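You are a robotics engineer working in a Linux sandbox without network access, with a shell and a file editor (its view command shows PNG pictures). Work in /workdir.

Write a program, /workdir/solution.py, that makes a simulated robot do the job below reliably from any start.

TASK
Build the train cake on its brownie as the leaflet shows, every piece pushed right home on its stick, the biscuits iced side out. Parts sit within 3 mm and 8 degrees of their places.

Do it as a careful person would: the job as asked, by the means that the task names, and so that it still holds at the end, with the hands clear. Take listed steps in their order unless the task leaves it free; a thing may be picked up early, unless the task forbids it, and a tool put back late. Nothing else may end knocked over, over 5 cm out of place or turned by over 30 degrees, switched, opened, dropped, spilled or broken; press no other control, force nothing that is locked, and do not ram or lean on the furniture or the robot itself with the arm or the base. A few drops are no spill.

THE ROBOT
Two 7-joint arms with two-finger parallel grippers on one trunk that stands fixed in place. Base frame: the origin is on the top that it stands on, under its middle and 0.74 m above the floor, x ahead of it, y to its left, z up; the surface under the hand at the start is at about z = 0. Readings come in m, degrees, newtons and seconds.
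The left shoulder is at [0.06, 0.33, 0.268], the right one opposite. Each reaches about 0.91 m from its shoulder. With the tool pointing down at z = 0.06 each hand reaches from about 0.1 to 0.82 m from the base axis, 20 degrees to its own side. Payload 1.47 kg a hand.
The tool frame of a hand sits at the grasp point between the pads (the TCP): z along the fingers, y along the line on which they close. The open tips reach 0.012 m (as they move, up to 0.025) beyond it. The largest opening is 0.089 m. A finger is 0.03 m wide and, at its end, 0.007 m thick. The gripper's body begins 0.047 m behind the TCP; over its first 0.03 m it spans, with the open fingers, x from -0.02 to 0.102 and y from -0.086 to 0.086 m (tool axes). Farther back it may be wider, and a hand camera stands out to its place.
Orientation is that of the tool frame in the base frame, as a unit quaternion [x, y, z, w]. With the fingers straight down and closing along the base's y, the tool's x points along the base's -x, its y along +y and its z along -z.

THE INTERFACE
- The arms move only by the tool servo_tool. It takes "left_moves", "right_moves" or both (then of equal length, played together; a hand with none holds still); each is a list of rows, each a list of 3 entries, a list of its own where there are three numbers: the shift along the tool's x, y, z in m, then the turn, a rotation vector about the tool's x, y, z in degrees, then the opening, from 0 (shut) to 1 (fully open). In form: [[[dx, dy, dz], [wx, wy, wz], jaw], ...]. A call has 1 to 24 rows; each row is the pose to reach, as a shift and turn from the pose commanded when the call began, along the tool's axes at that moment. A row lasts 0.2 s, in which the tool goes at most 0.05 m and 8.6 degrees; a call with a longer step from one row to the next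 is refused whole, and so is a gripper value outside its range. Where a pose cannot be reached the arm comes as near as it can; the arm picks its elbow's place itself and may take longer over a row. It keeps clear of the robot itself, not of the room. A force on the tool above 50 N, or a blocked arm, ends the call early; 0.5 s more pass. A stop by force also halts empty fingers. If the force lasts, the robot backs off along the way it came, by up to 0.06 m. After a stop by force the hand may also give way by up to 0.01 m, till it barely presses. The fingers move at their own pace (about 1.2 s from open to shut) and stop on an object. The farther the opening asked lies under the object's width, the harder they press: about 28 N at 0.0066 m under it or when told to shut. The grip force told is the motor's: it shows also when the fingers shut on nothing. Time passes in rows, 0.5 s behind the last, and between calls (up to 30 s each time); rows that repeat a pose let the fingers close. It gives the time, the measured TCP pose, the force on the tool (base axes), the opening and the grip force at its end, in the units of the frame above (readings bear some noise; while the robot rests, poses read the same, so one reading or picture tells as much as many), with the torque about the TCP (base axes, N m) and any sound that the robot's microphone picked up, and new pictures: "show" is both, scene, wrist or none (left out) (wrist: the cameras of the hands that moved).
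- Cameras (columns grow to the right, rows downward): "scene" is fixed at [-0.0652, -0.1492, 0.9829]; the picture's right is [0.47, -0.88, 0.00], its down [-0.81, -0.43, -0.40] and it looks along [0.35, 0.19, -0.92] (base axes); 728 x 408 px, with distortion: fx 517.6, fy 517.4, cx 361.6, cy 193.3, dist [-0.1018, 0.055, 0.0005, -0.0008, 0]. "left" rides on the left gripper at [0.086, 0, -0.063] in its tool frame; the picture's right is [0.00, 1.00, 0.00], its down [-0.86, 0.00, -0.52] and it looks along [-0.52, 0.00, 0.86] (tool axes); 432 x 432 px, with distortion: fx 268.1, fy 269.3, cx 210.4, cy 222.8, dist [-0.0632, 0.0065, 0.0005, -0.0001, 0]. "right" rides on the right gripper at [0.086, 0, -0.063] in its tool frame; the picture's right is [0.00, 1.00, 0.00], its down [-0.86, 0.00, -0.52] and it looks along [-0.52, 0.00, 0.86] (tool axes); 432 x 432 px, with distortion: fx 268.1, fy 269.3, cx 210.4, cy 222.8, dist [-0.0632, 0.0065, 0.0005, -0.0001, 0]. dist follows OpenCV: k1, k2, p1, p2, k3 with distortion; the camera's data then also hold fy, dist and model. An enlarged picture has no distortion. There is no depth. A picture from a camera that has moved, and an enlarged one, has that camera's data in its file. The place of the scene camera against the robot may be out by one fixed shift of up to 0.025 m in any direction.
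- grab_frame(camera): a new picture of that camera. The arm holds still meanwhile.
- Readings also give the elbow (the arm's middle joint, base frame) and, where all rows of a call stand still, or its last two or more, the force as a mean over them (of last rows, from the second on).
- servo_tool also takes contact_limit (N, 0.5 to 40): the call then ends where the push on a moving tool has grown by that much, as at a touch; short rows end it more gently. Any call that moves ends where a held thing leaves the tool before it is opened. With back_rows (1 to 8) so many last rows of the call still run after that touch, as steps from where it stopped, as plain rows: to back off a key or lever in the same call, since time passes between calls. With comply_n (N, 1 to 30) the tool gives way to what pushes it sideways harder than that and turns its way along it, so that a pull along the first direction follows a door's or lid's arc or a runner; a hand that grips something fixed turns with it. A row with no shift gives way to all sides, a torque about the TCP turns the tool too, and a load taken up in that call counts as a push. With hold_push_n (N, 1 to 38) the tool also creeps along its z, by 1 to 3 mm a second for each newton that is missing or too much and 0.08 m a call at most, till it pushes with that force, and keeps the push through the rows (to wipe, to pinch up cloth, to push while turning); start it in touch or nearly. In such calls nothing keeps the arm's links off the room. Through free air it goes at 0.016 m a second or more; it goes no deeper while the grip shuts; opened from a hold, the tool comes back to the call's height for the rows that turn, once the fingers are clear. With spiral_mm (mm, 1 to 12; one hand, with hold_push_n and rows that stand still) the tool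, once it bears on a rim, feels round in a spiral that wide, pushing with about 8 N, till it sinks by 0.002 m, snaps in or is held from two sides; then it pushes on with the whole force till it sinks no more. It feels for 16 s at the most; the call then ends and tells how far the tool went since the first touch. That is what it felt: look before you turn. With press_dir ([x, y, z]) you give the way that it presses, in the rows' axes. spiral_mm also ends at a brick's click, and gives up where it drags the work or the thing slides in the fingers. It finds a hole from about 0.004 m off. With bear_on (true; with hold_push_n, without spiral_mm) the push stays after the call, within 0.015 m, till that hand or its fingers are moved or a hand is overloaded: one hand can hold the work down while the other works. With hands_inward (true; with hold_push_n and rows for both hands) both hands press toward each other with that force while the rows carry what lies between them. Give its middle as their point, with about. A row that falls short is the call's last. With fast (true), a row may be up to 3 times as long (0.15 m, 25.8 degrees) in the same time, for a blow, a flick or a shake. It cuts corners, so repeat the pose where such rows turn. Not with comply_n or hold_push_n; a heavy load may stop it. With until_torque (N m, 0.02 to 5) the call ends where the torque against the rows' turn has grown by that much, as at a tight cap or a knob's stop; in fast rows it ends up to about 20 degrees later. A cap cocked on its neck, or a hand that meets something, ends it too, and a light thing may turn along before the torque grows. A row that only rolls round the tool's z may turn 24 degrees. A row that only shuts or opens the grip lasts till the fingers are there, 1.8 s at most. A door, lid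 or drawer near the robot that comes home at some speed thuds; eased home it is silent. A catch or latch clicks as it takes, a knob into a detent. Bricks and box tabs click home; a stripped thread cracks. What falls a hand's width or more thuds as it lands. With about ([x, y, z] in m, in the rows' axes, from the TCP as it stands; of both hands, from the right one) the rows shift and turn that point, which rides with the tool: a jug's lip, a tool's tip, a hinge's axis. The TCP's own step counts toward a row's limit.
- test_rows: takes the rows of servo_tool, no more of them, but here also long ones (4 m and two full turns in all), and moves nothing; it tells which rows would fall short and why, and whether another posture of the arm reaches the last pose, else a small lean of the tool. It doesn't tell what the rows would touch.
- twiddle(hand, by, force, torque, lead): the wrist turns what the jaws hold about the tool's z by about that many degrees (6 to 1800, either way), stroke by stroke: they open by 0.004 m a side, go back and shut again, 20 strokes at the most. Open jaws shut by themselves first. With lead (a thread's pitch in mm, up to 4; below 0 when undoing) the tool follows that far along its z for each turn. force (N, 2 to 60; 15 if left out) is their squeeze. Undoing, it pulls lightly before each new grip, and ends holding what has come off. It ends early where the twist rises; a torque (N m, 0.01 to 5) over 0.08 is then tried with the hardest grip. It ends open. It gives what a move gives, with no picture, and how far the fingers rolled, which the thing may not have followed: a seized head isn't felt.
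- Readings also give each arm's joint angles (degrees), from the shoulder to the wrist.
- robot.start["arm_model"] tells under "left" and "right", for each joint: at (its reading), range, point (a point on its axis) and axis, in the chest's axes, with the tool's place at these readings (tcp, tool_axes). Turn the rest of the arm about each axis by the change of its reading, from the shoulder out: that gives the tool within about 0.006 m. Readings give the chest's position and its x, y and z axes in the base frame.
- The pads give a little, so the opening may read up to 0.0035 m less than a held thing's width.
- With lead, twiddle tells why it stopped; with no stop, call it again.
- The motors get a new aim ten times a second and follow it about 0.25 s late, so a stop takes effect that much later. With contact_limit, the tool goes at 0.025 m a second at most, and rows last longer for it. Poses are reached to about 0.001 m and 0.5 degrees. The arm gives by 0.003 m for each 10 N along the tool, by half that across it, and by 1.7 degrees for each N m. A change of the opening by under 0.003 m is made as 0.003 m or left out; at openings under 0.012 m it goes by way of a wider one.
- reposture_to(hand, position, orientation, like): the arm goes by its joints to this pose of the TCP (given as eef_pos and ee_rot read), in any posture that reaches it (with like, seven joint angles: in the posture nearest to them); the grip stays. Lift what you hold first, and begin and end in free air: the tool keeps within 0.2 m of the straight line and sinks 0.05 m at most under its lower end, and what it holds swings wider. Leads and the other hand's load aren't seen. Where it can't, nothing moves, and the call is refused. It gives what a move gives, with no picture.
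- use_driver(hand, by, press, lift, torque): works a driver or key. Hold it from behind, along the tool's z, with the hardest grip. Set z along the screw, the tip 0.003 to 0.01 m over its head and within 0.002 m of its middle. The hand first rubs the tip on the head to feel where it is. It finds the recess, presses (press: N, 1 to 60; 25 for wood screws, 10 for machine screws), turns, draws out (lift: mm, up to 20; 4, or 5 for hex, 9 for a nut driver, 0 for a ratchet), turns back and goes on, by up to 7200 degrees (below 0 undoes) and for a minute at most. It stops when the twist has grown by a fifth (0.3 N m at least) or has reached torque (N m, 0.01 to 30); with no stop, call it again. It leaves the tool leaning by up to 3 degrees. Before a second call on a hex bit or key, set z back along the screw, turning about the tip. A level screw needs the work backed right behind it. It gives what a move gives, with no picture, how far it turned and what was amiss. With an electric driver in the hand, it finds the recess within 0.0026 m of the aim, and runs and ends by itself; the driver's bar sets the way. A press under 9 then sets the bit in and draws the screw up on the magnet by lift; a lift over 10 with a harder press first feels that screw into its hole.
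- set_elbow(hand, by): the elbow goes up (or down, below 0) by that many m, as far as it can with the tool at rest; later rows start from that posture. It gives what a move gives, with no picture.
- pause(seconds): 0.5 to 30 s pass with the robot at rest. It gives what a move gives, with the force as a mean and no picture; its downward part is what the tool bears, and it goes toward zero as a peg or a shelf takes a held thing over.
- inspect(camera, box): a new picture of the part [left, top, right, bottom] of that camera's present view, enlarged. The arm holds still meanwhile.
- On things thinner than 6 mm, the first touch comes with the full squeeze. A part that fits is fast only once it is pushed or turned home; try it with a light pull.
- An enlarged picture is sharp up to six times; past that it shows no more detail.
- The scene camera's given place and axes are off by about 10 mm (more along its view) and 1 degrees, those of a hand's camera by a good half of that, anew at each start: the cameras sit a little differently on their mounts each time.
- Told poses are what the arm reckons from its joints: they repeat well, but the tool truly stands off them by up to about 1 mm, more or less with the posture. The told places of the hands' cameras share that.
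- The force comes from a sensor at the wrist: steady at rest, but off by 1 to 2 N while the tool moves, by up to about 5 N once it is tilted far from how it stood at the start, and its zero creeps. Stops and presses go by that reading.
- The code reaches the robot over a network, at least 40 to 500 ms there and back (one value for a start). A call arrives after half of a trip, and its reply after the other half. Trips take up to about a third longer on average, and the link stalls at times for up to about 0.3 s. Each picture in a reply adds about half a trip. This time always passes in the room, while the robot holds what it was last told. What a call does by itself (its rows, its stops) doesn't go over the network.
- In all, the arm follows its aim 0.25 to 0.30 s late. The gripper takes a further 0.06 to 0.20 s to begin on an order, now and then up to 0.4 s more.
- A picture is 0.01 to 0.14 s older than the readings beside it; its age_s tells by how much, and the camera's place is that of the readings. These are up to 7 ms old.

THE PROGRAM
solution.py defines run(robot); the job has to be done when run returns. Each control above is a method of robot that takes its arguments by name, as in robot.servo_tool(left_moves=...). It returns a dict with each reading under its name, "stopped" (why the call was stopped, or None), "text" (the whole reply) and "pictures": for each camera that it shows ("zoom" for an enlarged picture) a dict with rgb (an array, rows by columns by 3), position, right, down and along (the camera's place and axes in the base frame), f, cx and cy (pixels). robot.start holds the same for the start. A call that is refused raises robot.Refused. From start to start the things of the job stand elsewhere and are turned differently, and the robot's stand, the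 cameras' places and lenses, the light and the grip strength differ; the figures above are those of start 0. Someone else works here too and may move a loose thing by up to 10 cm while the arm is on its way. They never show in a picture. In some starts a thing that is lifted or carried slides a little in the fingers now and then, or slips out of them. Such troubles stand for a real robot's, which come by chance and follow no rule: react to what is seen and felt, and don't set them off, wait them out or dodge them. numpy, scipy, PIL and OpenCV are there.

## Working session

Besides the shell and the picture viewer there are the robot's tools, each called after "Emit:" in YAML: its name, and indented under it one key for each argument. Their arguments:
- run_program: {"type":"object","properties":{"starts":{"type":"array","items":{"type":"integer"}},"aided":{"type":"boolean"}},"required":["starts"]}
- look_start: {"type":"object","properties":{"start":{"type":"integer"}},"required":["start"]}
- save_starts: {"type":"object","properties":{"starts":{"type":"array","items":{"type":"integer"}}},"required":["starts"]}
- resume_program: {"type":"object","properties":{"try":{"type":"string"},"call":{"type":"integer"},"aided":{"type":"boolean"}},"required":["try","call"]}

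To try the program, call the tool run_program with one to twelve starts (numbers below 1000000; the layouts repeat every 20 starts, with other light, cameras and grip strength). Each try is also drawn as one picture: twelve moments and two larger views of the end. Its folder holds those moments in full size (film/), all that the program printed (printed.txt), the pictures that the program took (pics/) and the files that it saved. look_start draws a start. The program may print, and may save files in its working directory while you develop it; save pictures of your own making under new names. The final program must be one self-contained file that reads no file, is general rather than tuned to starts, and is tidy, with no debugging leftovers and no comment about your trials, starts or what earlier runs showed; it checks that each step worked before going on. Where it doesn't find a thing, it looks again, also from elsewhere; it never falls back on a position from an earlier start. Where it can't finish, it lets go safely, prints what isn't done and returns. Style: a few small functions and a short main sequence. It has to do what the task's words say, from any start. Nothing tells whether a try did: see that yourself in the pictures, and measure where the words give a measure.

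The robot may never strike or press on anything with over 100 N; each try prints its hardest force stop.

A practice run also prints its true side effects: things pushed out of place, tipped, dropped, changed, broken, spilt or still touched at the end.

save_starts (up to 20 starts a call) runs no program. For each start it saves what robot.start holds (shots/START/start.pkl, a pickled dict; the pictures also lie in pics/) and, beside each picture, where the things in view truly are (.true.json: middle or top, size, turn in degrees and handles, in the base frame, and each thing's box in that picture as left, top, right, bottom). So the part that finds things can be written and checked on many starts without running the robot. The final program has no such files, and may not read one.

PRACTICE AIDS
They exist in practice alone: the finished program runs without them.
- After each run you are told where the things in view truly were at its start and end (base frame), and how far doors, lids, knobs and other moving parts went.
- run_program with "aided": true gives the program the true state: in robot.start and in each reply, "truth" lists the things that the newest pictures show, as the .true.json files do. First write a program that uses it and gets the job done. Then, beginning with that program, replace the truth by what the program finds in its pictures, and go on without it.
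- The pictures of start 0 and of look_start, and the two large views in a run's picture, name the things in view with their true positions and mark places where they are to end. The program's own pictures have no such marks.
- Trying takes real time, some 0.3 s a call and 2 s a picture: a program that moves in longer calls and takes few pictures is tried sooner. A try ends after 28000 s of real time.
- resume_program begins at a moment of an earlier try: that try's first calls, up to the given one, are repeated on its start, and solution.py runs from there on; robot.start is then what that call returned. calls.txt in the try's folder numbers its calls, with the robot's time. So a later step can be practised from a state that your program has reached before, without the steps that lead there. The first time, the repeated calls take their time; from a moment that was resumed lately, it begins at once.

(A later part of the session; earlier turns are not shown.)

```bash
cd /workdir && cat src/d_arm.py src/e_scene.py src/f_plan.py
```

```text
# ---------------------------------------------------------------- the arms

class Trouble(Exception):
    """A step did not go as planned."""


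class Moved(Trouble):
    """A thing is no longer where it was seen."""


def hand_pose(position, azimuth, tilt=0):
    """Fingers down, the camera on the side of the azimuth, the hand leaning toward it by tilt."""
    return pose(position) @ turn(EZ, azimuth) @ turn(EY, tilt) @ turn(EX, 180)


def between(A, B, step):
    """Poses on the straight way from A to B, close enough together to be rows."""
    distance, degrees = apart(A, B)
    n = int(max(distance / step, degrees / 8)) + 1
    spin = rotvec(A[:3, :3].T @ B[:3, :3])
    return [pose(A[:3, 3] + (B - A)[:3, 3] * t, A[:3, :3] @ Rotation.from_rotvec(spin * t).as_matrix())
            for t in np.arange(1, n + 1) / n]


class Arm:
    """One arm with its camera. It may carry a load: a thing, held at a pose in the tool's frame."""

    def __init__(self, robot, side):
        self.robot, self.side, self.read = robot, side, robot.start
        self.column = np.array(robot.start['arm_model'][side]['point'][0]) * [1, 1, 0]
        self.sign = np.sign(self.column[1])
        self.aim, self.jaw = self.T, float(self.get('opening'))
        self.lens = robot.start['pictures'][side]
        self.mount = inv(self.T) @ camera_pose(self.lens)
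        self.eye, self.balance = np.eye(4), None
        self.load, self.held, self.width, self.refused = None, None, None, []
        self.parking = hand_pose(self.column + [0.15, self.sign * 0.32, 0.3], self.sign * 60)

    def call(self, control, **arguments):
        try:
            return getattr(self.robot, control)(**arguments)
        except self.robot.Refused as refusal:
            raise Trouble(str(refusal))

    def get(self, name):
        return np.array(self.read[f'{self.side}_{name}'])

    @property
    def T(self):
        return pose(self.get('eef_pos'), Rotation.from_quat(self.get('ee_rot')).as_matrix())

    @property
    def gripping(self):
        return self.get('grasp_force') > 0.6

    def bulk(self):
        """Points on the hand and its load in the tool's frame, with their margins."""
        points, margins = hand_points(self.jaw)
        if self.load is None:
            return points, margins
        extra = self.load.at(self.held).points[::4]
        return np.r_[points, extra], np.r_[margins, np.full(len(extra), MM)]

    def strain(self, poses):
        """A rough measure of how awkward each tool pose is for this arm; infinite where it is of no use."""
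        x, z, position = poses[..., :3, 0], poses[..., :3, 2], poses[..., :3, 3]
        lean = np.degrees(np.arccos(np.clip(-z[..., 2], -1, 1)))
        out = (position - 0.247 * z - self.column)[..., :2]
        side = (x + x[..., 2:] * (z - EZ) / (1.001 - z[..., 2:]))[..., :2]
        roll = np.degrees(np.arccos(np.clip((unit(side) * unit(out)).sum(-1), -1, 1)))
        out = np.linalg.norm(out, axis=-1)
        strain = (lean / 25) ** 2 + (roll / 125) ** 6 + (np.maximum(0.21 - out, 0) / 0.025) ** 2 + (out / 0.6) ** 4
        crossing = np.linalg.norm((position - self.column * [1, -1, 1])[..., :2], axis=-1) < 0.18
        useless = (lean > 72) | (roll > 165) | (out < 0.17) | (out > 0.72) | crossing
        for T in self.refused:
            useless |= (np.linalg.norm(position - T[:3, 3], axis=-1) < 0.025) & (x @ T[:3, 0] + z @ T[:3, 2] > 1.985)
        return np.where(useless, np.inf, strain)

    def bearing(self, position):
        x, y, _ = position - self.column
        return turn(EZ, np.degrees(np.arctan2(y, x)))

    def wrist(self, T):
        """The tool's lean and roll as seen from the arm's column; the last joint ends at a half turn of roll."""
        axes = (self.bearing(T[:3, 3]).T @ T)[:3, :3]
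        lean = unit(np.cross(-EZ, axes[:, 2])) * np.arccos(np.clip(-axes[2, 2], -1, 1))
        x, y, _ = Rotation.from_rotvec(-lean).apply(axes[:, 0])
        return np.append(lean, np.degrees(np.arctan2(y, x)))

    def route(self, A, B, height):
        """Up from A, across at that height, keeping off the arm's own column, and down to B."""
        ends = np.array([np.r_[T[:2, 3] - self.column[:2], max(T[2, 3], height), self.wrist(T)] for T in (A, B)])
        nearest = min(0.3, *np.hypot(ends[:, 0], ends[:, 1]))
        way = []
        for q in np.linspace(*ends, 7):
            q[:2] *= max(1, nearest / np.hypot(*q[:2]))
            lean = pose(0, Rotation.from_rotvec(q[3:6]).as_matrix())
            way.append(pose(self.column + q[:3]) @ self.bearing(self.column + q[:3]) @ lean @ hand_pose(0, q[6]))
        return way + [B]

    def rows(self, way):
        rows, last = [], np.zeros(3)
        for S in inv(self.aim) @ np.array(way):
            spin = np.degrees(rotvec(S[:3, :3]))
            last = min(spin, spin - 360 * unit(spin), key=lambda same: np.linalg.norm(same - last))
            rows.append([S[:3, 3].tolist(), last.tolist(), min(self.jaw / FULL_OPENING, 1)])
        return {f'{self.side}_moves': rows}

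    def reaches(self, way):
        return 'fall short' not in self.call('test_rows', **self.rows(way))['text']

    def send(self, poses, **options):
        self.read = self.call('servo_tool', **self.rows(poses), **options)
        distance, degrees = apart(self.T, poses[-1])
        stopped = self.read['stopped'] or ('the arm fell short' if distance > 0.008 or degrees > 4 else None)
        self.aim = self.T if stopped else poses[-1]
        if self.load:
            self.load.T = self.T @ self.held
        return stopped

    def move(self, *way, step=None, **options):
        """Goes through the poses and comes to rest. A soft load that only seems to have left is carried on."""
        step = step or (0.025 if self.load else 0.04)
        poses = [T for A, B in zip((self.aim,) + way, way) for T in between(A, B, step)] + [way[-1]] * 2
        for _ in range(len(poses) + 5):
            part, poses = poses[:24], poses[24:]
            stopped = self.send(part, **options)
            if stopped and 'left the tool' in stopped and (self.load is None or self.gripping):
                poses = part[np.argmin([np.dot(apart(self.T, T), (400, 1)) for T in part]):] + poses
            elif stopped or not poses:
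                break
        if stopped:
            self.refused += [way[-1]] * ('fell short' in stopped)
            raise Trouble(stopped)

    def set_jaw(self, opening):
        self.jaw = min(opening, FULL_OPENING)
        self.send([self.aim])

    def rest(self):
        self.read = self.call('pause', seconds=0.5)

    def look(self, thing=None):
        """A view from the hand's camera; if a thing is given, enlarged round it."""
        if thing is None:
            picture = self.call('grab_frame', camera=self.side)['pictures'][self.side]
        else:
            size, f = self.lens['rgb'].shape[0], self.lens['f']
            x, y, depth = apply(inv(self.T @ self.mount @ self.eye), thing.centre)
            half = int(np.clip(f * (thing.shape.radius + 0.015) / depth, size / 10, size / 2))
            u, v = np.clip([self.lens['cx'] + f * x / depth, self.lens['cy'] + f * y / depth], half, size - half)
            box = [int(u) - half, int(v) - half, int(u) + half, int(v) + half]
            picture = self.call('inspect', camera=self.side, box=box)['pictures']['zoom']
        if self.balance is None:
            self.balance = white_balance(picture)
        hand = [Thing(hand_shape(float(self.get('opening'))), self.T)]
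        if self.load not in (None, thing):
            hand.append(self.load.at(self.load.T))
        return View(picture, self.eye, self.balance, hand)

    def viewpoint(self, target, azimuth, tilt, distance):
        """The tool pose that shows the target in the part of the picture which the fingers leave free."""
        T = hand_pose(0, azimuth, tilt)
        return pose(target - apply(T @ self.mount, unit(np.array([0, -0.23, 1])) * distance)) @ T


# ---------------------------------------------------------------- what stands where

SURE = 0.42  # the merit from which a find is believed


def clearance(poses, bulk, things, enough=0.03, fatal=0):
    """How near (m, between fatal and enough) the bulk comes to the table and the things at these tool poses."""
    poses, (points, margins) = np.array(poses), bulk
    points = (points @ poses[:, :3, :3].transpose(0, 2, 1) + poses[:, None, :3, 3]).reshape(-1, 3)
    margins = np.tile(margins, len(poses))
    least, squares = min(enough, (points[:, 2] - margins).min()), (points * points).sum(1)
    for thing in things:
        shape, centre = thing.shape, thing.centre
        near = np.flatnonzero(squares - 2 * points @ centre + centre @ centre < (shape.radius + margins + least) ** 2)
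        local = apply(inv(thing.T), points[near])
        inside = (abs(local - shape.centre) - (shape.high - shape.low) / 2).max(1) < margins[near] + least
        if least > fatal and inside.any():
            least = min(least, (shape.distance(local[inside]) - margins[near[inside]]).min())
    return least


class Scene:
    """The two arms and all things on the table. The train is the brownie, followed by the pieces on it."""

    def __init__(self, robot):
        self.arms = [Arm(robot, 'left'), Arm(robot, 'right')]
        self.fixed, self.loose, self.train = [Thing(stand_shape(), LEVEL)], [], []

    def others(self, *but):
        but += tuple(arm.load for arm in self.arms)
        return [thing for thing in self.train + self.loose + self.fixed if thing not in but]

    def holder(self, piece):
        return next((arm for arm in self.arms if arm.load is piece), None)

    def put(self, thing, T):
        """Notes a thing's place; the brownie takes its pieces along."""
        for piece in self.train[1:] if thing.kind is CHASSIS else []:
            piece.T = T @ inv(thing.T) @ piece.T
        thing.T = T

    def way(self, arm, T):
        """A way for the hand to a pose, high enough to pass over everything."""
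        bulk = arm.bulk()
        for height in (0.19, 0.22, 0.25, 0.28, 0.31, 0.34, 0.37):
            way = arm.route(arm.aim, T, height)
            lowest = min(apply(pose_, bulk[0])[:, 2].min() for pose_ in way[:-1])
            if lowest > 0.168 and clearance(way[1:-2], bulk, self.fixed[1:]) > 0.02:
                break
        return way

    def make_room(self, arm=None):
        """Parks all other arms."""
        for other in self.arms:
            if other is not arm and apart(other.aim, other.parking)[0] > 0.05:
                other.move(*self.way(other, other.parking))

    def reaches(self, arm, *poses):
        self.make_room(arm)
        if arm.reaches(self.way(arm, poses[0]) + list(poses[1:])):
            return True
        arm.refused.append(poses[-1])
        return False

    def travel(self, arm, T):
        self.make_room(arm)
        arm.move(*self.way(arm, T))

    def glance(self, arm, target, azimuth, tilt, distance):
        """A view of the target from as near to that viewpoint as the arm gets."""
        with contextlib.suppress(Trouble):
            self.travel(arm, arm.viewpoint(np.array(target), arm.sign * azimuth, tilt, distance))
        return arm.look()

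    def circle(self, target, distance, count, thing=None):
        """Brings a hand to a few viewpoints round the target, well apart, and yields its arm at each."""
        arms = [arm for arm in self.arms if arm.load] or sorted(self.arms, key=lambda arm: -arm.sign * target[1])
        taken, others = [], self.others(thing)
        for arm in arms:
            poses = np.array([arm.viewpoint(target, azimuth, tilt, distance)
                              for azimuth in range(0, 360, 20) for tilt in (18, 0)])
            for strain, T in sorted(zip(arm.strain(poses) + [0, 3] * 18, poses), key=lambda option: option[0]):
                eye = (T @ arm.mount)[:3, 3]
                ray = (target - eye)[None]
                if (len(taken) < count and strain < np.inf and all(unit(ray) @ other < 0.72 for other in taken)
                        and all(other.cast(eye, ray)[0] > 0.93 for other in others)
                        and clearance([T, lifted(T, 0.05)], arm.bulk(), self.others()) > 0.02 and self.reaches(arm, T)):
                    taken.append(unit(ray)[0])
                    self.travel(arm, T)
                    yield arm
            if len(taken) > 1:
                break

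    def sweep(self):
        """Views of the whole table."""
        return [arm.look() for y in (0.42, 0.15, -0.15, -0.42) for x in (0.24, 0.45)
                for arm in self.circle(np.array([x, y, 0.02]), 0.37, 2)]

    def calibrate(self, arm):
        """Finds the brownie, and from several views of it how the camera truly sits on the hand."""
        for y in (0, 0.08, -0.08, 0.18, -0.18, 0):
            views = [self.glance(arm, [0.29, y, 0], 0, 5, 0.4)]
            brownie, merit = search_brownie(views, [])
            if merit < SURE:
                continue
            target = brownie.centre * [1, 1, 0.4]
            views += [self.glance(arm, target, *angles, 0.32) for angles in ((-100, 5), (-45, -35), (10, 20), (75, 5))]
            brownie, _ = fit(brownie, views, [], (20, 20, 2, 0.5, 0.5, 10), (10, 8, 6, 4, 3), calibrate=True)
            brownie = brownie.at(upright(refine(brownie, views, [])[0].T))
            brownie, quality = fit(brownie, views, [], (20, 20, 2, 0.5, 0.5, 10), (3, 2, 1.5, 1, 0.7), calibrate=True)
            note('calibrated', arm.side, quality, brownie, (inv(views[0].told) @ views[0].T)[:3, 3] * 1e3)
            if quality > 0.5:
                arm.eye, self.train = inv(views[0].told) @ views[0].T, [brownie]
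                return views
        raise Trouble('the brownie is not to be seen')

    def survey(self, kinds):
        """Finds the brownie, the leaflet, the boards and all pieces."""
        views = []
        for arm in self.arms:
            views += self.calibrate(arm)
            views += [self.glance(arm, [x, arm.sign * y, 0], azimuth, 14, 0.37) for x, y, azimuth in
                      ((0.27, 0.19, 0), (0.38, 0.29, -90), (0.33, 0.36, -15), (0.38, 0.27, 80))]
        leaflet, merit = search(LEAFLET, views, self.others())
        if merit < 0.33:
            views += [self.glance(self.arms[1], [0.48, y, 0.05], -20, -45, 0.4) for y in (0, -0.2)]
            leaflet, merit = search(LEAFLET, views, self.others())
        if merit > 0.33:
            sheet = Thing(leaflet_shape(), leaflet.T)
            self.fixed.append(fit(sheet, views, self.others(), (10, 10, 2, 1, 1, 5), (12, 8, 5, 3, 2, 1))[0])
        note('leaflet', merit, leaflet)
        swept = False
        for kind in sorted(kinds, key=lambda kind: -kind.shape.radius * (1 + (kind is LARGE))):
            piece, merit = search(kind, views, self.others())
            if merit < SURE and not swept:
                views, swept = views + self.sweep(), True
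                piece, merit = search(kind, views, self.others())
            note('found', kind.name, merit, piece)
            if piece is None:
                raise Trouble(f'no {kind.name} is to be seen')
            if kind is LARGE:
                board, quality = find_board(piece, views, self.others() + [piece])
                self.fixed += [board] * int(quality > 0.25)
                note('board', quality, board)
            self.loose.append(piece)

    def recheck(self, thing, views):
        """Corrects a thing's place from the views; tells whether it is there."""
        found, merit = refine(thing, views, self.others(thing, *self.train * (thing.kind is CHASSIS)) + self.train[1:])
        note('  recheck', thing.kind.name, merit, found, thing)
        if merit > SURE and not found.overlaps([other for other in self.loose if other is not thing]) and (
                thing.kind is not BOILER or right_way_round(found, views, self.others(thing)) > 0.15):
            self.put(thing, found.T)
            return True
        return False

    def locate(self, thing):
        """Looks at a thing from nearby. If it is gone, looks round its last place, then over the whole table.

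        Returns wide views of its surroundings.
        """
        phantoms, brownie = [], thing.kind is CHASSIS
        for attempt in range(4):
            pairs = [(arm.look(), arm.look(thing)) for arm in self.circle(thing.centre, 0.33 if brownie else 0.25, 2 + attempt // 2, thing)]
            if self.recheck(thing, [close for _, close in pairs]):
                return [wide for wide, _ in pairs]
            phantoms += [thing.at(thing.T)] * (attempt > 0)
            others, middle = self.others(thing, *self.train * brownie) + phantoms, thing.centre
            views = self.sweep() if attempt == 1 else [arm.look() for arm in self.circle(middle, 0.38, 3, thing)]
            found, merit = (search_brownie(views, others) if brownie else search(thing.kind, views, others)
                            if attempt == 1 else search(thing.kind, views, others, middle[:2], (0.18, 0.18)))
            note('  search', thing.kind.name, merit, found)
            if merit > 0.3:
                self.put(thing, found.T)
        raise Trouble(f'the {thing.kind.name} is not to be seen')

    def locate_with_neighbours(self, piece):
        """Locates a piece, and any thing that should show beside it but has been moved."""
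        views = self.locate(piece)
        for thing in self.train[:1] + self.loose:
            others = self.others(thing)
            showing = [view for view in views if view.shows(thing.points[::7], others).mean() > 0.6]
            if thing is not piece and showing:
                found, merit = refine(thing, showing, others, flips=False)
                if merit < 0.25 or apart(found.T, thing.T)[0] > 6 * MM:
                    note('  neighbour', thing.kind.name, merit, found, thing)
                    self.locate(thing)


# ---------------------------------------------------------------- choosing how to hold a piece

Plan = collections.namedtuple('Plan', 'arm grasp places')


class Stop:
    """Where a piece is taken or left: poses that are equally good, and the straight way out along an axis.

    The fingers open there by gap (mm). A piece that is in the hand already has its grasp, and is allowed some slack.
    """

    def __init__(self, scene, piece, places, gap, axis=EZ, travel=0):
        holder = scene.holder(piece)
        self.arms, self.slack = ([holder], 2 * MM) if holder else (scene.arms, 0)
        self.grasps = [Grasp(inv(holder.held), holder.width, 0)] if holder else piece.kind.grasps
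        self.piece, self.places, self.obstacles = piece, np.array(places), scene.others(piece)
        self.gap, self.axis, self.travel = gap * MM, axis, travel * MM
        self.poses = self.places @ np.array([grasp.T for grasp in self.grasps])[:, None]
        self.crowds = np.full(self.poses.shape[:2], -1.0)

    def path(self, T):
        """The tool's poses: clear of the stick with the piece, clear of the piece without it, and at the place."""
        return pose(self.axis * (self.travel + 5 * MM)) @ T, T @ shift(0, 0, -45), T

    def crowding(self, g, p):
        """A cost for how near the hand comes to other things on its ways in and out; infinite if it touches."""
        out, back, T = self.path(self.poses[g, p])
        width = self.grasps[g].width
        empty, shut = hand_points(width + self.gap), hand_points(width - 2 * MM * self.piece.kind.soft)
        sliding = [T @ shift(0, 0, -mm) for mm in (9, 18, 30)]
        if not self.slack and clearance([T] + sliding, empty, [self.piece.at(self.places[p])], enough=MM) <= 0:
            return np.inf
        least = np.inf
        for bulk, poses in ((empty, [T]), (shut, [T]), (empty, sliding + [lifted(back, h) for h in (0, 0.04, 0.1)]),
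                            (shut, [lifted(out, h) for h in (0, 0.012, 0.03, 0.06, 0.11)])):
            least = min(least, clearance(poses, bulk, self.obstacles, enough=8 * MM, fatal=-self.slack))
            if least < -self.slack:
                return np.inf
        return 3 * np.exp(-least / (1.5 * MM))


def choose(scene, *stops):
    """The easiest arm and grasp that serve at all stops, with the piece's place at each; None if there is none."""
    arms, grasps_ = stops[0].arms, stops[0].grasps
    base, reached, strains = np.array([grasp.cost for grasp in grasps_]), set(), None
    for _ in range(7000):
        strains = strains or [np.array([arm.strain(stop.poses) for arm in arms]) for stop in stops]
        costs = [strain + np.maximum(stop.crowds, 0) for strain, stop in zip(strains, stops)]
        totals = base + sum(cost.min(2) for cost in costs)
        a, g = np.unravel_index(totals.argmin(), totals.shape)
        if totals[a, g] == np.inf:
            break
        picks = [(stop, cost[a, g].argmin()) for stop, cost in zip(stops, costs)]
        unseen = [(stop, p) for stop, p in picks if stop.crowds[g, p] < 0]
        untried = [(stop, p) for stop, p in picks if (a, g, stop, p) not in reached]
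        if unseen:
            stop, p = unseen[-1]
            stop.crowds[g, p] = stop.crowding(g, p)
        elif untried:
            stop, p = untried[-1]
            out, back, T = stop.path(stop.poses[g, p])
            if scene.reaches(arms[a], lifted(out, 0.03), out, back, T):
                reached.add((a, g, stop, p))
            else:
                note('  refused', arms[a].side, T)
                strains = None
        else:
            note('plan', arms[a].side, totals[a, g], 'grasp', base[g], 'strain', [s[a, g, p] for s, (_, p) in zip(strains, picks)],
                 'crowd', [stop.crowds[g, p] for stop, p in picks], 'checks', _, *[stop.poses[g, p] for stop, p in picks])
            return Plan(arms[a], grasps_[g], [stop.places[p] for stop, p in picks])
    note('no plan', len(stops), _)
    return None


def taking(scene, piece):
    return Stop(scene, piece, piece.kind.alike(piece.T), 11)


def seating(scene, piece, step, short=0):
    """The piece on its stick, so many mm short of its seat."""
    seat = step.base(scene).T @ step.seat @ shift(0, 0, short)
    return Stop(scene, piece, piece.kind.alike(seat), 8, seat[:3, 2], step.travel - short)


def roomy_spots(scene, piece):
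    """Three level spots, on the boards or the bare table, with much room round them."""
    def room(free):
        return cv2.distanceTransform(np.pad(free, 1).astype(np.uint8), cv2.DIST_L2, 5)[1:-1, 1:-1] * step

    step, eye, spots = 5 * MM, np.array([0.35, 0, 50]), []
    floor = np.stack(np.meshgrid(np.arange(0.2, 0.56, step), np.arange(-0.52, 0.52, step), [0]), -1)[:, :, 0]
    depths = [thing.cast(eye, floor.reshape(-1, 3) - eye)[0] for thing in scene.others(piece)]
    heights = np.maximum(1 - np.min(depths, axis=0), 0).reshape(floor.shape[:2]) * eye[2]
    floor[..., 2] = (heights > 4 * MM) * 8 * MM
    level = np.maximum(room(heights < 4 * MM), room(abs(heights - 8 * MM) < 3 * MM)) > piece.shape.radius
    merit = level * np.minimum(room(heights < 11 * MM), 0.09) - 0.06 * np.linalg.norm(floor - piece.centre, axis=2)
    for _ in range(3):
        spots.append(floor.reshape(-1, 3)[merit.argmax()])
        merit[np.linalg.norm(floor - spots[-1], axis=2) < 0.05] = -1
    return spots


def laying(scene, piece, rest):
    """The piece at rest in that way at a roomy spot, turned so that a hand can come at it from either end."""
    rest = pose([0, 0, -piece.at(rest).points[:, 2].min()] - piece.at(rest).centre * [1, 1, 0]) @ rest
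    places = [T for spot in roomy_spots(scene, piece) for yaw in (60, 90, 120, -60, -90, -120)
              for T in piece.kind.alike(pose(spot) @ turn(EZ, yaw) @ rest, 180)]
    return Stop(scene, piece, places, 8, EZ, 5)


def choose_laying(scene, piece, *before):
    """A plan that ends with the piece laid down, in the first of its ways of resting that the hand can bring about."""
    return next(filter(None, (choose(scene, *before, laying(scene, piece, rest)) for rest in piece.kind.rests)), None)
```

```bash
cd /workdir && cat src/g_job.py debug.py; cat dg.py m.py
```

```text
# ---------------------------------------------------------------- taking and leaving a piece

def grip(arm, piece, width):
    """Closes the fingers on a piece: firmly on a hard one, little by little on a soft one."""
    for under in piece.kind.squeezes:
        arm.set_jaw(width - under * MM)
        arm.rest()
        note('  grip', under, arm.get('opening') * 1e3, arm.get('grasp_force'))
        if arm.get('grasp_force') > 2.4:
            arm.load, arm.held, arm.width = piece, inv(arm.T) @ piece.T, width
            arm.held[1, 3] -= apply(arm.held, piece.kind.heart)[1]
            return
    arm.set_jaw(width + 11 * MM)
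    raise Trouble(f'the fingers found no {piece.kind.name}')


def release(arm):
    """Opens the fingers and draws them back from the piece."""
    arm.load = None
    arm.set_jaw(arm.width + 8 * MM)
    arm.move(arm.aim @ shift(0, 0, -45), step=0.01)


def come_down(scene, arm, T, thing):
    """Brings the hand to a pose near a thing, unless the thing is seen from above to have been moved."""
    *way, _ = scene.way(arm, T)
    if apart(arm.aim, T)[0] > 0.06:
        scene.make_room(arm)
        arm.move(*way)
        view, others = arm.look(thing), scene.others(thing)
        found, quality = fit(thing, [view], others, (1.5, 1.5, 1, 1, 1, 2), (4, 3, 2, 1.2, 0.7))
        note('  above', quality, found, thing, view.shows(thing.points, others).sum(), len(thing.points))
        shown = view.shows(thing.points, others)
        if (shown.mean() > 0.4 or shown.sum() > 300) and (quality < 0.25 or apart(found.T, thing.T)[0] > 5 * MM):
            dump(view, [found], others)
            raise Moved(f'the {thing.kind.name} has been moved')
        arm.move(T, step=0.02)
    else:
        scene.travel(arm, T)


def take(scene, arm, piece, grasp):
    """Brings the hand over a piece, makes sure that it is still there, and grips it."""
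    arm.set_jaw(grasp.width + 11 * MM)
    come_down(scene, arm, piece.T @ grasp.T @ shift(0, 0, -45), piece)
    view = arm.look(piece)
    found, quality = fit(piece, [view], scene.others(piece), (1.5, 1.5, 1, 2, 2, 2), (4, 3, 2, 1.2, 0.7))
    note('  hover', quality, found, piece)
    dump(view, [found], scene.others(piece))
    if quality < 0.25 or apart(found.T, piece.T)[0] > 5 * MM:
        raise Moved(f'the {piece.kind.name} has been moved')
    piece.T, arm.aim = found.T, arm.T
    try:
        arm.move(piece.T @ grasp.T @ shift(0, 0, -30), piece.T @ grasp.T, step=0.005, contact_limit=5)
        grip(arm, piece, grasp.width)
    except Trouble:
        arm.move(arm.aim @ shift(0, 0, -45), step=0.01)
        raise


def sight_load(scene, arm):
    """Sees how the piece sits in the fingers, where it may have slid."""
    piece, closing = arm.load, arm.held[1, :3]
    squash = pose(0, np.eye(3) - piece.kind.soft * max(0, 1 - arm.get('opening') / arm.width) * np.outer(closing, closing))
    views, axes, finds = [arm.look(piece)], arm.T[:3, :3], []
    slides = [(0, 0, 0, 1.5), (0, 0, 0, 4), (0, 0, 0, 8), (0, 4, 0, 3), (0, 9, 0, 5), (7, 0, 0, 5), (-7, 0, 0, 5),
              (0, -6, 0, 5), (0, 0, 12, 4), (0, 0, -12, 4), (0, 0, 28, 6), (0, 0, -28, 6)]
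    for x, z, angle, reach in slides:
        pads = arm.T @ shift(0, 0, 18)
        guess = piece.at(pads @ shift(x, 0, z) @ turn(EY, angle) @ inv(pads) @ arm.T @ arm.held @ squash)
        finds.append(fit(guess, views, scene.others(), (3, 0.5, 3, 2, 8, 2), np.geomspace(reach, 0.5, 6), axes))
        if finds[-1][1] > 0.8:
            break
    found, quality = max(finds, key=lambda find: find[1])
    note('  in hand', quality, len(finds), Thing(piece.shape, inv(arm.T) @ found.T @ inv(squash)), piece.at(arm.held), arm.get('grasp_force'))
    dump(views[0], [found])
    if quality < 0.25 or not arm.gripping:
        raise Trouble(f'the {piece.kind.name} is not to be seen in the fingers')
    piece.T = found.T @ inv(squash)
    arm.held = inv(arm.T) @ piece.T


def pick_up(scene, piece, plan):
    piece.T = plan.places[0]
    take(scene, plan.arm, piece, plan.grasp)
    plan.arm.move(lifted(plan.arm.aim, 0.035), step=0.005)
    sight_load(scene, plan.arm)


def feel_along(arm, home, axis, start, end, limit):
    """Slides the load along the axis from start to end, in mm before the tool pose home, till it meets limit (N).

    It gives way to what pushes it sideways. Returns how far out it stopped.
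    """
    arm.rest()
    idle, give, out = arm.get('contact_force'), np.zeros(3), start
    while out > end:
        out = max(end, out - (1.5 if out < 3.5 else min(out - 3, 3 if start - out < 11 else 20)))
        arm.move(pose(axis * out * MM + give) @ home)
        force = arm.get('contact_force') - idle
        push = force @ axis
        sideways = force - push * axis
        give += sideways * 0.25 * MM * (np.linalg.norm(sideways) > 1)
        note('    out', out, 'push', push, 'side', sideways, 'g', arm.get('grasp_force'), (arm.T - arm.aim)[:3, 3] * 1e3)
        if push > limit:
            break
    note('  felt to', out)
    return out


def lay_down(scene, arm):
    """Lays the load down where there is room, if possible in the way from which it is best taken."""
    piece = arm.load
    if plan := choose_laying(scene, piece):
        home = plan.places[0] @ inv(arm.held)
    else:
        spot = roomy_spots(scene, piece)[0]
        home = hand_pose(0, np.degrees(rotvec(arm.bearing(spot)[:3, :3])[2]))
        home = pose(spot - [0, 0, apply(home, arm.bulk()[0])[:, 2].min()]) @ home
    scene.travel(arm, lifted(home, 0.04))
    arm.move(lifted(home, 0.012), step=0.005, contact_limit=5)
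    feel_along(arm, home, EZ, 12, -6, 1.2)
    release(arm)


def free_hands(scene):
    """After trouble: lays down what a hand still holds, and notes where a lost piece will have fallen."""
    for arm in scene.arms:
        if arm.load and arm.gripping:
            with contextlib.suppress(Trouble):
                lay_down(scene, arm)
        if arm.load and not arm.gripping:
            arm.load.T = pose(arm.load.centre * [1, 1, 0]) @ arm.load.kind.rests[0]
            release(arm)


# ---------------------------------------------------------------- the job

HOME = 1.5  # how far (mm) a piece may seem to stand off its seat


class Step:
    """A piece's seat on the brownie or the boiler (mm). It slides on against its own z, over a travel (mm)."""

    def __init__(self, name, kind, on, position, attitude, travel):
        self.name, self.kind, self.on, self.seat, self.travel = name, kind, on, shift(position) @ attitude, travel
        self.shorts = (0, min(travel / 2, 10))

    def base(self, scene):
        return next(thing for thing in scene.train if thing.kind is self.on)


STEPS = [Step('front right wheel', SMALL, CHASSIS, (47, -42.7, 36.4), turn(EX, 90), 16.3),
         Step('rear right wheel', LARGE, CHASSIS, (-57, -42.7, 42.4), turn(EX, 90), 16.3),
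         Step('front left wheel', SMALL, CHASSIS, (47, 42.7, 36.4), turn(EX, -90), 16.3),
         Step('rear left wheel', LARGE, CHASSIS, (-57, 42.7, 42.4), turn(EX, -90), 16.3),
         Step('right buffer', RING, CHASSIS, (91.1, -21, 38.1), turn(EY, 90), 19.4),
         Step('left buffer', RING, CHASSIS, (91.1, 21, 38.1), turn(EY, 90), 19.4),
         Step('boiler', BOILER, CHASSIS, (25, 0, 80.2), LEVEL, 22.4),
         Step('boiler door', BISCUIT, BOILER, (56.8, 0, 2), turn(EY, 90), 16),
         Step('cab', CAB, CHASSIS, (-60, 0, 56), LEVEL, 81.4),
         Step('roof', ROOF, CHASSIS, (-60, 0, 124.3), LEVEL, 13.5),
         Step('dome', GUMDROP, BOILER, (-27, 0, 26.3), LEVEL, 20),
         Step('funnel', FUNNEL, BOILER, (27, 0, 26.3), LEVEL, 20)]


def sight_base(scene, base, views):
    """Corrects the place of the brownie or the boiler from views of it; tells whether it is still there."""
    doubt = (2, 2, 0.7, 0.2, 0.2, 1.5) if base.kind is CHASSIS else (1.5, 1.5, 1, 3, 1, 1.5)
    found, quality = fit(base, views, scene.others(base), doubt, (5, 3, 2, 1.2, 0.7), base.T[:3, :3])
    note('  base', quality, found, base)
    dump(views[0], [found], scene.others(base))
    if quality > 0.35:
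        scene.put(base, found.T)
    return quality > 0.35


def line_up(scene, arm, step):
    """Brings the load before the tip of its stick. Gives the piece's seat, and how far short (mm) the hand must stop."""
    base = step.base(scene)
    for _ in range(5):
        for short in step.shorts:
            stop = seating(scene, arm.load, step, short)
            if plan := choose(scene, stop):
                break
        else:
            break
        place = inv(base.T) @ plan.places[0]
        planned = stop.path(base.T @ place @ inv(arm.held))[0]
        try:
            come_down(scene, arm, lifted(planned, 0.03), scene.train[0])
            sight_load(scene, arm)
            if not sight_base(scene, base, [arm.look(base)]):
                raise Moved(f'the {base.kind.name} has been moved')
        except Moved:
            scene.locate(scene.train[0])
            continue
        before = stop.path(base.T @ place @ inv(arm.held))[0]
        distance, degrees = apart(before, planned)
        if distance < 6 * MM and degrees < 6:
            arm.aim = arm.T
            arm.move(lifted(before, 0.03), before, step=0.005, contact_limit=5)
            return pose(-stop.axis * short * MM) @ base.T @ place, short
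    raise Trouble(f'the {step.name} cannot be lined up')


def push_on(scene, arm, step):
    """Puts the load on its stick, and lets go of it once it is as far on as the hand can bring it."""
    base, piece, start = step.base(scene), arm.load, step.travel + 5
    for _ in range(3):
        seat, short = line_up(scene, arm, step)
        seat = inv(base.T) @ seat
        sight_load(scene, arm)
        sight_base(scene, base, [arm.look(base)])
        home, axis, arm.aim = base.T @ seat @ inv(arm.held), (base.T @ step.seat)[:3, 2], arm.T
        arm.move(pose(axis * start * MM) @ home)
        if feel_along(arm, home, axis, start, short or -3, 2.3) < step.travel - 7:
            scene.loose.remove(piece)
            scene.train.append(piece)
            return release(arm)
        arm.move(pose(axis * start * MM) @ home, step=0.004)
    raise Trouble(f'the {step.name} does not go on')


def push_home(scene, piece, step, gap):
    """Grips a piece that stands off its seat by gap (mm) anew, and pushes it home."""
    plan = choose(scene, seating(scene, piece, step))
    if plan is None:
        raise Trouble(f'the {step.name} cannot be reached')
    axis = (step.base(scene).T @ step.seat)[:3, 2]
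    piece.T = pose(axis * gap * MM) @ plan.places[0]
    take(scene, plan.arm, piece, plan.grasp)
    try:
        feel_along(plan.arm, pose(-axis * gap * MM) @ plan.arm.aim, axis, gap, -3, 3.2)
    finally:
        release(plan.arm)


def standing_off(scene, piece, step, views):
    """How far (mm) the views show a piece to stand off its seat; infinite if they don't show it on its stick."""
    seat, others, finds = step.base(scene).T @ step.seat, scene.others(piece), []
    place = min(piece.kind.alike(seat), key=lambda T: apart(T, piece.T)[1])
    for gap, reach in ((0, 1.5), (0, 4), (4, 4), (8, 4), (12, 4)):
        guess = piece.at(pose(seat[:3, 2] * gap * MM) @ place)
        finds.append(fit(guess, views, others, (0.7, 0.7, 4, 3, 3, 2), np.geomspace(reach, 0.6, 5), seat[:3, :3]))
        if finds[-1][1] > 0.75:
            break
    found, quality = max(finds, key=lambda find: find[1])
    note('  seated', step.name, quality, len(finds), inv(place) @ found.T)
    dump(views[0], [found], others)
    if quality < 0.35:
        return np.inf
    piece.T = found.T
    return (inv(seat) @ found.T)[2, 3] / MM


def check_seat(scene, piece, step):
    """How far (mm) a piece stands off its seat: seen from where a hand is, and from better places if in doubt."""
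    base, arm = step.base(scene), min(scene.arms, key=lambda arm: apart(arm.T, piece.T)[0])
    sight_base(scene, base, [arm.look(base)])
    gap = standing_off(scene, piece, step, [arm.look(piece)])
    if gap > HOME:
        wide, close = zip(*[(arm.look(base), arm.look(piece)) for arm in scene.circle(piece.centre, 0.25, 2, piece)])
        if not sight_base(scene, base, wide):
            scene.locate(scene.train[0])
            raise Trouble('the brownie has been moved')
        gap = standing_off(scene, piece, step, close)
    return gap


def move_aside(scene, piece, start):
    """Lays a piece down at a roomy spot, if a hand can take it; tells whether it could."""
    if plan := choose_laying(scene, piece, start):
        pick_up(scene, piece, plan)
        lay_down(scene, plan.arm)
    return plan is not None


def bring(scene, piece, step):
    """Puts a piece on its stick. Where no grasp serves for that, it lays the piece, or what is in the way, elsewhere."""
    scene.locate_with_neighbours(piece)
    start, end = taking(scene, piece), seating(scene, piece, step)
    if plan := choose(scene, start, end) or choose(scene, start, seating(scene, piece, step, step.shorts[1])):
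        pick_up(scene, piece, plan)
        return push_on(scene, plan.arm, step)
    seat_free = choose(scene, end)
    if not (seat_free and move_aside(scene, piece, start)):
        crowded = piece.centre if seat_free else end.places[0, :3, 3]
        neighbour = min(set(scene.loose) - {piece}, key=lambda thing: thing.distance(crowded[None])[0], default=piece)
        scene.locate(neighbour)
        move_aside(scene, neighbour, taking(scene, neighbour))


def mount(scene, piece, step):
    """Works on a step till its piece is seen to be home."""
    for _ in range(8):
        try:
            if piece in scene.loose:
                bring(scene, piece, step)
            if piece in scene.train:
                gap = check_seat(scene, piece, step)
                if gap <= HOME:
                    return
                if gap < np.inf:
                    push_home(scene, piece, step, gap)
                else:
                    scene.train.remove(piece)
                    scene.loose.append(piece)
        except Trouble as trouble:
            note('TROUBLE', trouble)
            free_hands(scene)
    raise Trouble(f'the {step.name} could not be put on')


def allot(scene):
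    """The piece for each step: of two alike, the nearer one."""
    pieces = {}
    for step in STEPS:
        spare = [piece for piece in scene.loose if piece.kind is step.kind and piece not in pieces.values()]
        pieces[step] = min(spare, key=lambda piece: apart(piece.T, scene.train[0].T @ step.seat)[0])
    return pieces


def unseated(scene, pieces):
    """Looks at the train from both sides; gives the steps whose pieces do not seem to be home."""
    brownie = scene.train[0]
    views = [scene.glance(arm, brownie.centre, azimuth, 25, 0.3) for arm in scene.arms for azimuth in (40, 110)]
    sight_base(scene, brownie, views)
    return [step for step, piece in pieces.items() if standing_off(scene, piece, step, views) > 2]


def run(robot):
    scene, todo = Scene(robot), list(STEPS)
    try:
        scene.survey([step.kind for step in STEPS])
        pieces = allot(scene)
        for final in (False, True):
            while todo:
                note('=====', todo[0].name, scene.arms[0].read['time'], scene.arms[1].read['time'])
                mount(scene, pieces[todo[0]], todo[0])
                todo.pop(0)
            todo = [] if final else unseated(scene, pieces)
    except Trouble as trouble:
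        print(f'Stopped: {trouble}. Not done: {", ".join(step.name for step in todo)}.')
    with contextlib.suppress(Trouble):
        free_hands(scene)
        scene.make_room()




# ---------------------------------------------------------------- development only
import time as _time
_N = [0]; _T0 = _time.time(); _LOG = open('log.txt', 'w')


def _fmt(x, previous):
    if isinstance(x, Thing):
        if isinstance(previous, Thing):
            return 'd' + _fmt(pose((previous.T - x.T)[:3, 3], previous.T[:3, :3] @ inv(x.T[:3, :3])), None)
        return '@' + _fmt(x.centre * 1e3, None)
    if isinstance(x, np.ndarray) and x.shape == (4, 4):
        if x[2, 2] < -0.2:
            return '<%s az %.0f lean %.0f to %.0f>' % (_fmt(x[:3, 3] * 1e3, None), np.degrees(np.arctan2(x[1, 0], x[0, 0])), np.degrees(np.arccos(min(1, -x[2, 2]))), np.degrees(np.arctan2(-x[1, 2], -x[0, 2])))
        return '<%s %s>' % (_fmt(x[:3, 3] * 1e3, None), _fmt(np.degrees(rotvec(x[:3, :3])), None))
    if isinstance(x, (np.ndarray, list)) and np.ndim(x): return '[' + ' '.join('%.1f' % v for v in x) + ']'
    if isinstance(x, (float, np.floating, np.ndarray)): return '%.2f' % x
    return str(x)


def note(*items, level=1):
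    print('%4.0f' % (_time.time() - _T0), *[_fmt(x, p) for x, p in zip(items, (None,) + items)], file=_LOG, flush=True)


def dump(view, things, others=()):
    im = np.clip((view.tone / 16) ** 2 - 6, 0, 255).astype(np.uint8).copy()
    for t in things:
        for u, v in view.project(visible_edges(t, view, others)[0]):
            cv2.circle(im, (int(u * 16), int(v * 16)), 12, (0, 255, 255), -1, cv2.LINE_AA, 4)
    _N[0] += 1
    cv2.imwrite('d%03d.jpg' % _N[0], im[..., ::-1]); print('     (d%03d)' % _N[0], file=_LOG)
cv2.setNumThreads(1)
try:
    import threadpoolctl; threadpoolctl.threadpool_limits(1)
except Exception as _e:
    import os as _os; print('threads', _os.environ.get('OMP_NUM_THREADS'), _os.environ.get('OPENBLAS_NUM_THREADS'), file=_LOG)
import sys,glob,re
for f in sorted(glob.glob(f'runs/{sys.argv[1]}_start*/log.txt'),key=lambda f:int(re.search(r'start(\d+)',f)[1])):
    L=open(f).read().split('\n');step='';out=[];last=None;cnt=0
    for l in L:
        t=l[5:].strip()
        if t.startswith('====='): step=' '.join(t.split()[1:-2])
        w=t.split()
        bad=t.startswith(('TROUBLE','search','neighbour','refused'))
        if t.startswith('found') and float(re.search(r'(\d\.\d+)',t)[1])<.47: bad=True
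        if t.startswith('calibrated') and float(w[2])<.65: bad=True
        if t.startswith('seated'):
            q=float(re.search(r'(\d\.\d+)',t)[1]);z=float(re.search(r'<\[([^\]]*)\]',t)[1].split()[2])
            bad=q<.42 or abs(z)>1.45
        if t.startswith('in hand'):
            m=re.search(r'd<\[([^\]]*)\] \[([^\]]*)\]',t);bad=float(w[2])<.55 or max(abs(float(x)) for x in m[1].split())>2.6 or max(abs(float(x)) for x in m[2].split())>6
        if t.startswith('recheck'): bad=float(re.search(r'(\d\.\d+)',t)[1])<.47
        if t.startswith(('above','hover','base')): bad=float(w[1])<.4 and not (t.startswith('above') and int(w[-2])<100)
        if t.startswith('felt to'): bad=float(w[2])>1.6
        if bad:
            key=(step,t[:14])
            if key==last: cnt+=1;continue
            if cnt: out[-1]+=' x%d'%(cnt+1)
            last=key;cnt=0;out.append('  %s|%s| %s'%(l[:4],step[:12],t[:105]))
    print(f[5:-8],L[-2][:4],len(out));print('\n'.join(out[:int(sys.argv[2]) if len(sys.argv)>2 else 12]))
import sys,cv2,numpy as np
d=sys.argv[1];ids=sys.argv[2:]
ims=[cv2.resize(cv2.imread(f'runs/{d}/d{int(i):03d}.jpg'),(500,500)) for i in ids]
for im,i in zip(ims,ids): cv2.putText(im,i,(5,25),0,.8,(0,0,255),2)
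c=min(3,len(ims))
while len(ims)%c: ims.append(ims[0]*0)
cv2.imwrite('v/m.jpg',np.vstack([np.hstack(ims[i:i+c]) for i in range(0,len(ims),c)]))
```

```bash
cd /workdir && for s in 5 ; do echo START $s; awk '/===== dome/{p=1} p' runs/024_start$s/log.txt | grep -v '^     (d' | cut -c1-210 | head -90; done
```

```text
START 5
1478 ===== dome 665.50 847.30
1493       flips 0.81 0.47 0.39
1493   recheck gumdrop 0.81 @[506.7 -357.8 11.0] d<[0.3 1.0 -1.2] [0.2 -1.1 2.0]>
1502 no plan 2 2189
1510 no plan 2 1905
1531 plan right 2.08 grasp 1.46 strain [0.2] crowd [0.4] checks 1078 <[321.2 -7.0 134.1] az 7 lean 0 to 7>
1532 plan right 1.69 grasp 0.76 strain [0.3 0.2] crowd [0.2 0.2] checks 183 <[503.0 -358.4 30.7] az 9 lean 4 to -171> <[468.2 -431.9 31.0] az -60 lean 3 to 120>
1538   above 0.97 @[507.0 -357.7 11.1] d<[0.3 0.1 0.1] [-0.1 0.4 0.0]> 137 137
1541   hover 0.94 @[507.2 -357.9 11.1] d<[0.5 -0.1 0.1] [-0.2 1.7 -0.4]>
1547   grip -0.60 22.70 0.40
1550   grip 2.60 22.10 5.30
1554   in hand 0.77 12 @[0.9 0.3 20.4] d<[-0.7 0.3 0.3] [-0.0 -0.8 0.9]> 4.40
1555 plan right 0.38 grasp 0 strain [0.2] crowd [0.1] checks 10 <[469.3 -432.9 31.7] az -59 lean 4 to 114>
1573     out 9 push 0.00 side [0.2 0.0 0.0] g 5.10 [0.5 -0.2 0.5]
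1575     out 6 push 0.10 side [-0.1 -0.1 0.0] g 5.30 [0.9 -0.1 0.6]
1577     out 3 push 0.30 side [-0.1 0.1 0.0] g 4.90 [0.8 -0.1 0.6]
1578     out 1.50 push 0.20 side [-0.1 0.1 0.0] g 5.00 [0.7 -0.2 0.8]
1580     out 0.00 push 0.00 side [-0.1 0.0 0.0] g 4.50 [0.5 -0.2 0.3]
1582     out -1.50 push 1.00 side [-0.1 -0.2 0.0] g 5.00 [1.0 -0.4 1.1]
1584     out -3.00 push 3.60 side [-0.8 0.1 0.0] g 4.80 [1.2 -0.4 2.0]
1584   felt to -3.00
1603       flips 0.72 0.40 0.51
1603   recheck gumdrop 0.72 @[471.7 -436.2 11.2] d<[0.5 -0.8 0.8] [-0.7 -0.4 0.4]>
1610 no plan 2 2040
1617 no plan 2 1700
1634 plan right 2.08 grasp 1.46 strain [0.2] crowd [0.4] checks 1084 <[321.2 -7.0 134.1] az 7 lean 0 to 7>
1635 plan right 1.55 grasp 0.76 strain [0.2 0.2] crowd [0.2 0.2] checks 166 <[469.7 -432.9 30.8] az -59 lean 4 to 121> <[418.2 -441.9 31.0] az -60 lean 3 to 120>
1641   above 0.96 @[471.9 -436.4 11.3] d<[0.2 -0.1 0.1] [0.3 0.2 -0.8]> 137 137
1644   hover 0.90 @[471.7 -435.8 11.2] d<[0.0 0.4 -0.0] [-0.0 -0.1 -0.6]>
1649   grip -0.60 22.40 0.80
1652   grip 2.60 22.10 5.50
1658   in hand 0.78 12 @[2.3 0.1 20.3] d<[-0.2 0.1 0.2] [0.0 -0.8 -0.1]> 4.80
1659 plan right 0.40 grasp 0 strain [0.2] crowd [0.2] checks 10 <[468.3 -431.8 31.4] az -60 lean 4 to 119>
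1674     out 9 push -0.50 side [0.1 0.0 0.0] g 5.40 [0.2 -0.0 -0.0]
1675     out 6 push -0.30 side [0.1 0.0 0.0] g 5.10 [-0.1 0.1 0.5]
1677     out 3 push -0.10 side [0.2 0.0 0.0] g 5.30 [-0.3 -0.1 0.4]
1679     out 1.50 push 0.00 side [0.1 0.1 0.0] g 5.20 [-0.2 -0.1 0.8]
1681     out 0.00 push 0.00 side [0.1 0.0 0.0] g 4.90 [0.0 0.2 0.2]
1683     out -1.50 push 1.10 side [0.1 -0.2 0.0] g 5.00 [0.2 0.2 1.2]
1685     out -3.00 push 4.40 side [-1.2 0.0 0.0] g 5.50 [0.3 -0.0 2.5]
1685   felt to -3.00
1706       flips 0.73 0.41 0.56
1706   recheck gumdrop 0.73 @[469.8 -435.7 11.6] d<[-0.5 -0.6 0.8] [1.2 0.7 2.3]>
1713 no plan 2 2127
1719 no plan 2 1837
1736 plan right 2.08 grasp 1.46 strain [0.2] crowd [0.4] checks 1078 <[321.2 -7.0 134.1] az 7 lean 0 to 7>
1737 plan right 1.40 grasp 0.70 strain [0.2 0.1] crowd [0.1 0.2] checks 150 <[465.5 -428.8 31.3] az -58 lean 2 to 122> <[415.7 -437.6 30.8] az -60 lean 3 to 120>
1742   above 0.98 @[470.0 -435.5 11.6] d<[0.2 0.1 -0.0] [0.1 0.0 -1.8]> 137 137
1745   hover 0.85 @[470.2 -435.3 11.5] d<[0.4 0.4 -0.2] [-0.7 -0.5 -1.6]>
1751   grip -0.60 22.40 0.90
1754   grip 2.60 22.10 5.20
1759   in hand 0.76 12 @[6.8 0.3 20.3] d<[-0.7 0.2 0.1] [0.0 0.6 0.6]> 5.00
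1760 plan right 0.36 grasp 0 strain [0.2] crowd [0.1] checks 10 <[466.3 -428.3 31.4] az -59 lean 2 to 119>
1774     out 9 push -0.20 side [-0.2 0.4 0.0] g 5.40 [-0.0 0.2 -0.1]
1776     out 6 push -0.40 side [0.0 0.6 0.0] g 5.30 [0.2 0.2 0.4]
1778     out 3 push -0.30 side [0.1 0.4 0.0] g 5.10 [0.2 0.1 0.2]
1779     out 1.50 push -0.40 side [-0.1 0.2 0.0] g 5.40 [-0.1 0.2 -0.4]
1781     out 0.00 push 0.00 side [-0.2 0.5 0.0] g 5.50 [0.1 0.2 0.1]
1783     out -1.50 push 2.10 side [-0.2 0.4 0.0] g 5.20 [0.3 0.2 1.4]
1783   felt to -1.50
1801       flips 0.72 0.40 0.55
1801   recheck gumdrop 0.72 @[470.1 -435.9 11.8] d<[-0.3 -1.0 0.6] [1.0 0.6 1.4]>
1808 no plan 2 2128
1815 no plan 2 1838
1834 plan right 2.08 grasp 1.46 strain [0.2] crowd [0.4] checks 1078 <[321.2 -7.0 134.1] az 7 lean 0 to 7>
1835 plan right 1.39 grasp 0.70 strain [0.2 0.1] crowd [0.1 0.2] checks 152 <[465.8 -428.9 31.4] az -58 lean 2 to 122> <[415.7 -437.6 30.8] az -60 lean 3 to 120>
1840   above 0.97 @[470.4 -435.8 11.8] d<[0.3 0.1 -0.0] [0.1 0.1 -1.8]> 137 137
1843   hover 0.77 @[470.3 -435.5 11.6] d<[0.2 0.4 -0.2] [-0.9 -0.6 -1.4]>
1849   grip -0.60 22.40 0.10
1852   grip 2.60 22.10 5.00
1858   in hand 0.72 12 @[5.1 0.2 21.8] d<[-1.8 0.2 2.0] [-0.0 -2.0 0.2]> 5.10
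1859 plan right 0.32 grasp 0 strain [0.1] crowd [0.2] checks 8 <[356.4 -246.0 40.6] az 60 lean 5 to -120>
1879     out 9 push -0.10 side [0.3 -0.2 0.0] g 5.40 [-0.1 -0.2 0.7]
1880     out 6 push 0.20 side [0.0 0.0 0.0] g 4.90 [0.0 -0.1 0.5]
1882     out 3 push 0.10 side [0.0 -0.1 0.0] g 5.20 [0.5 -0.1 0.9]
1884     out 1.50 push 0.20 side [0.1 -0.1 0.0] g 5.10 [-0.2 -0.4 1.1]
1886     out 0.00 push 0.20 side [0.0 -0.6 0.0] g 5.50 [-0.2 -0.4 0.2]
1888     out -1.50 push 0.00 side [0.1 -0.5 0.0] g 5.20 [-0.3 -0.4 0.8]
1889     out -3.00 push 1.30 side [-0.4 0.0 0.0] g 4.90 [0.1 -0.2 1.3]
1889   felt to -3.00
1906       flips 0.77 0.41 0.49
1906   recheck gumdrop 0.77 @[360.8 -239.9 18.8] d<[0.7 0.3 1.1] [-0.7 0.4 -0.2]>
1912 no plan 2 2123
1918 no plan 2 1891
1934 plan right 2.08 grasp 1.46 strain [0.2] crowd [0.4] checks 1087 <[321.2 -7.0 134.1] az 7 lean 0 to 7>
1938 plan right 1.87 grasp 1.40 strain [0.1 0.1] crowd [0.2 0.1] checks 368 <[356.6 -247.1 40.3] az 60 lean 2 to -120> <[355.7 -247.5 40.8] az 60 lean 3 to -120>
1941   above 0.96 @[360.7 -239.6 18.8] d<[-0.0 0.3 0.0] [-0.6 0.4 0.1]> 131 137
1944   hover 0.76 @[361.0 -239.7 18.8] d<[0.2 0.2 -0.0] [-0.8 0.5 0.3]>
1950   grip -0.60 22.70 0.30
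1953   grip 2.60 22.10 5.40
```

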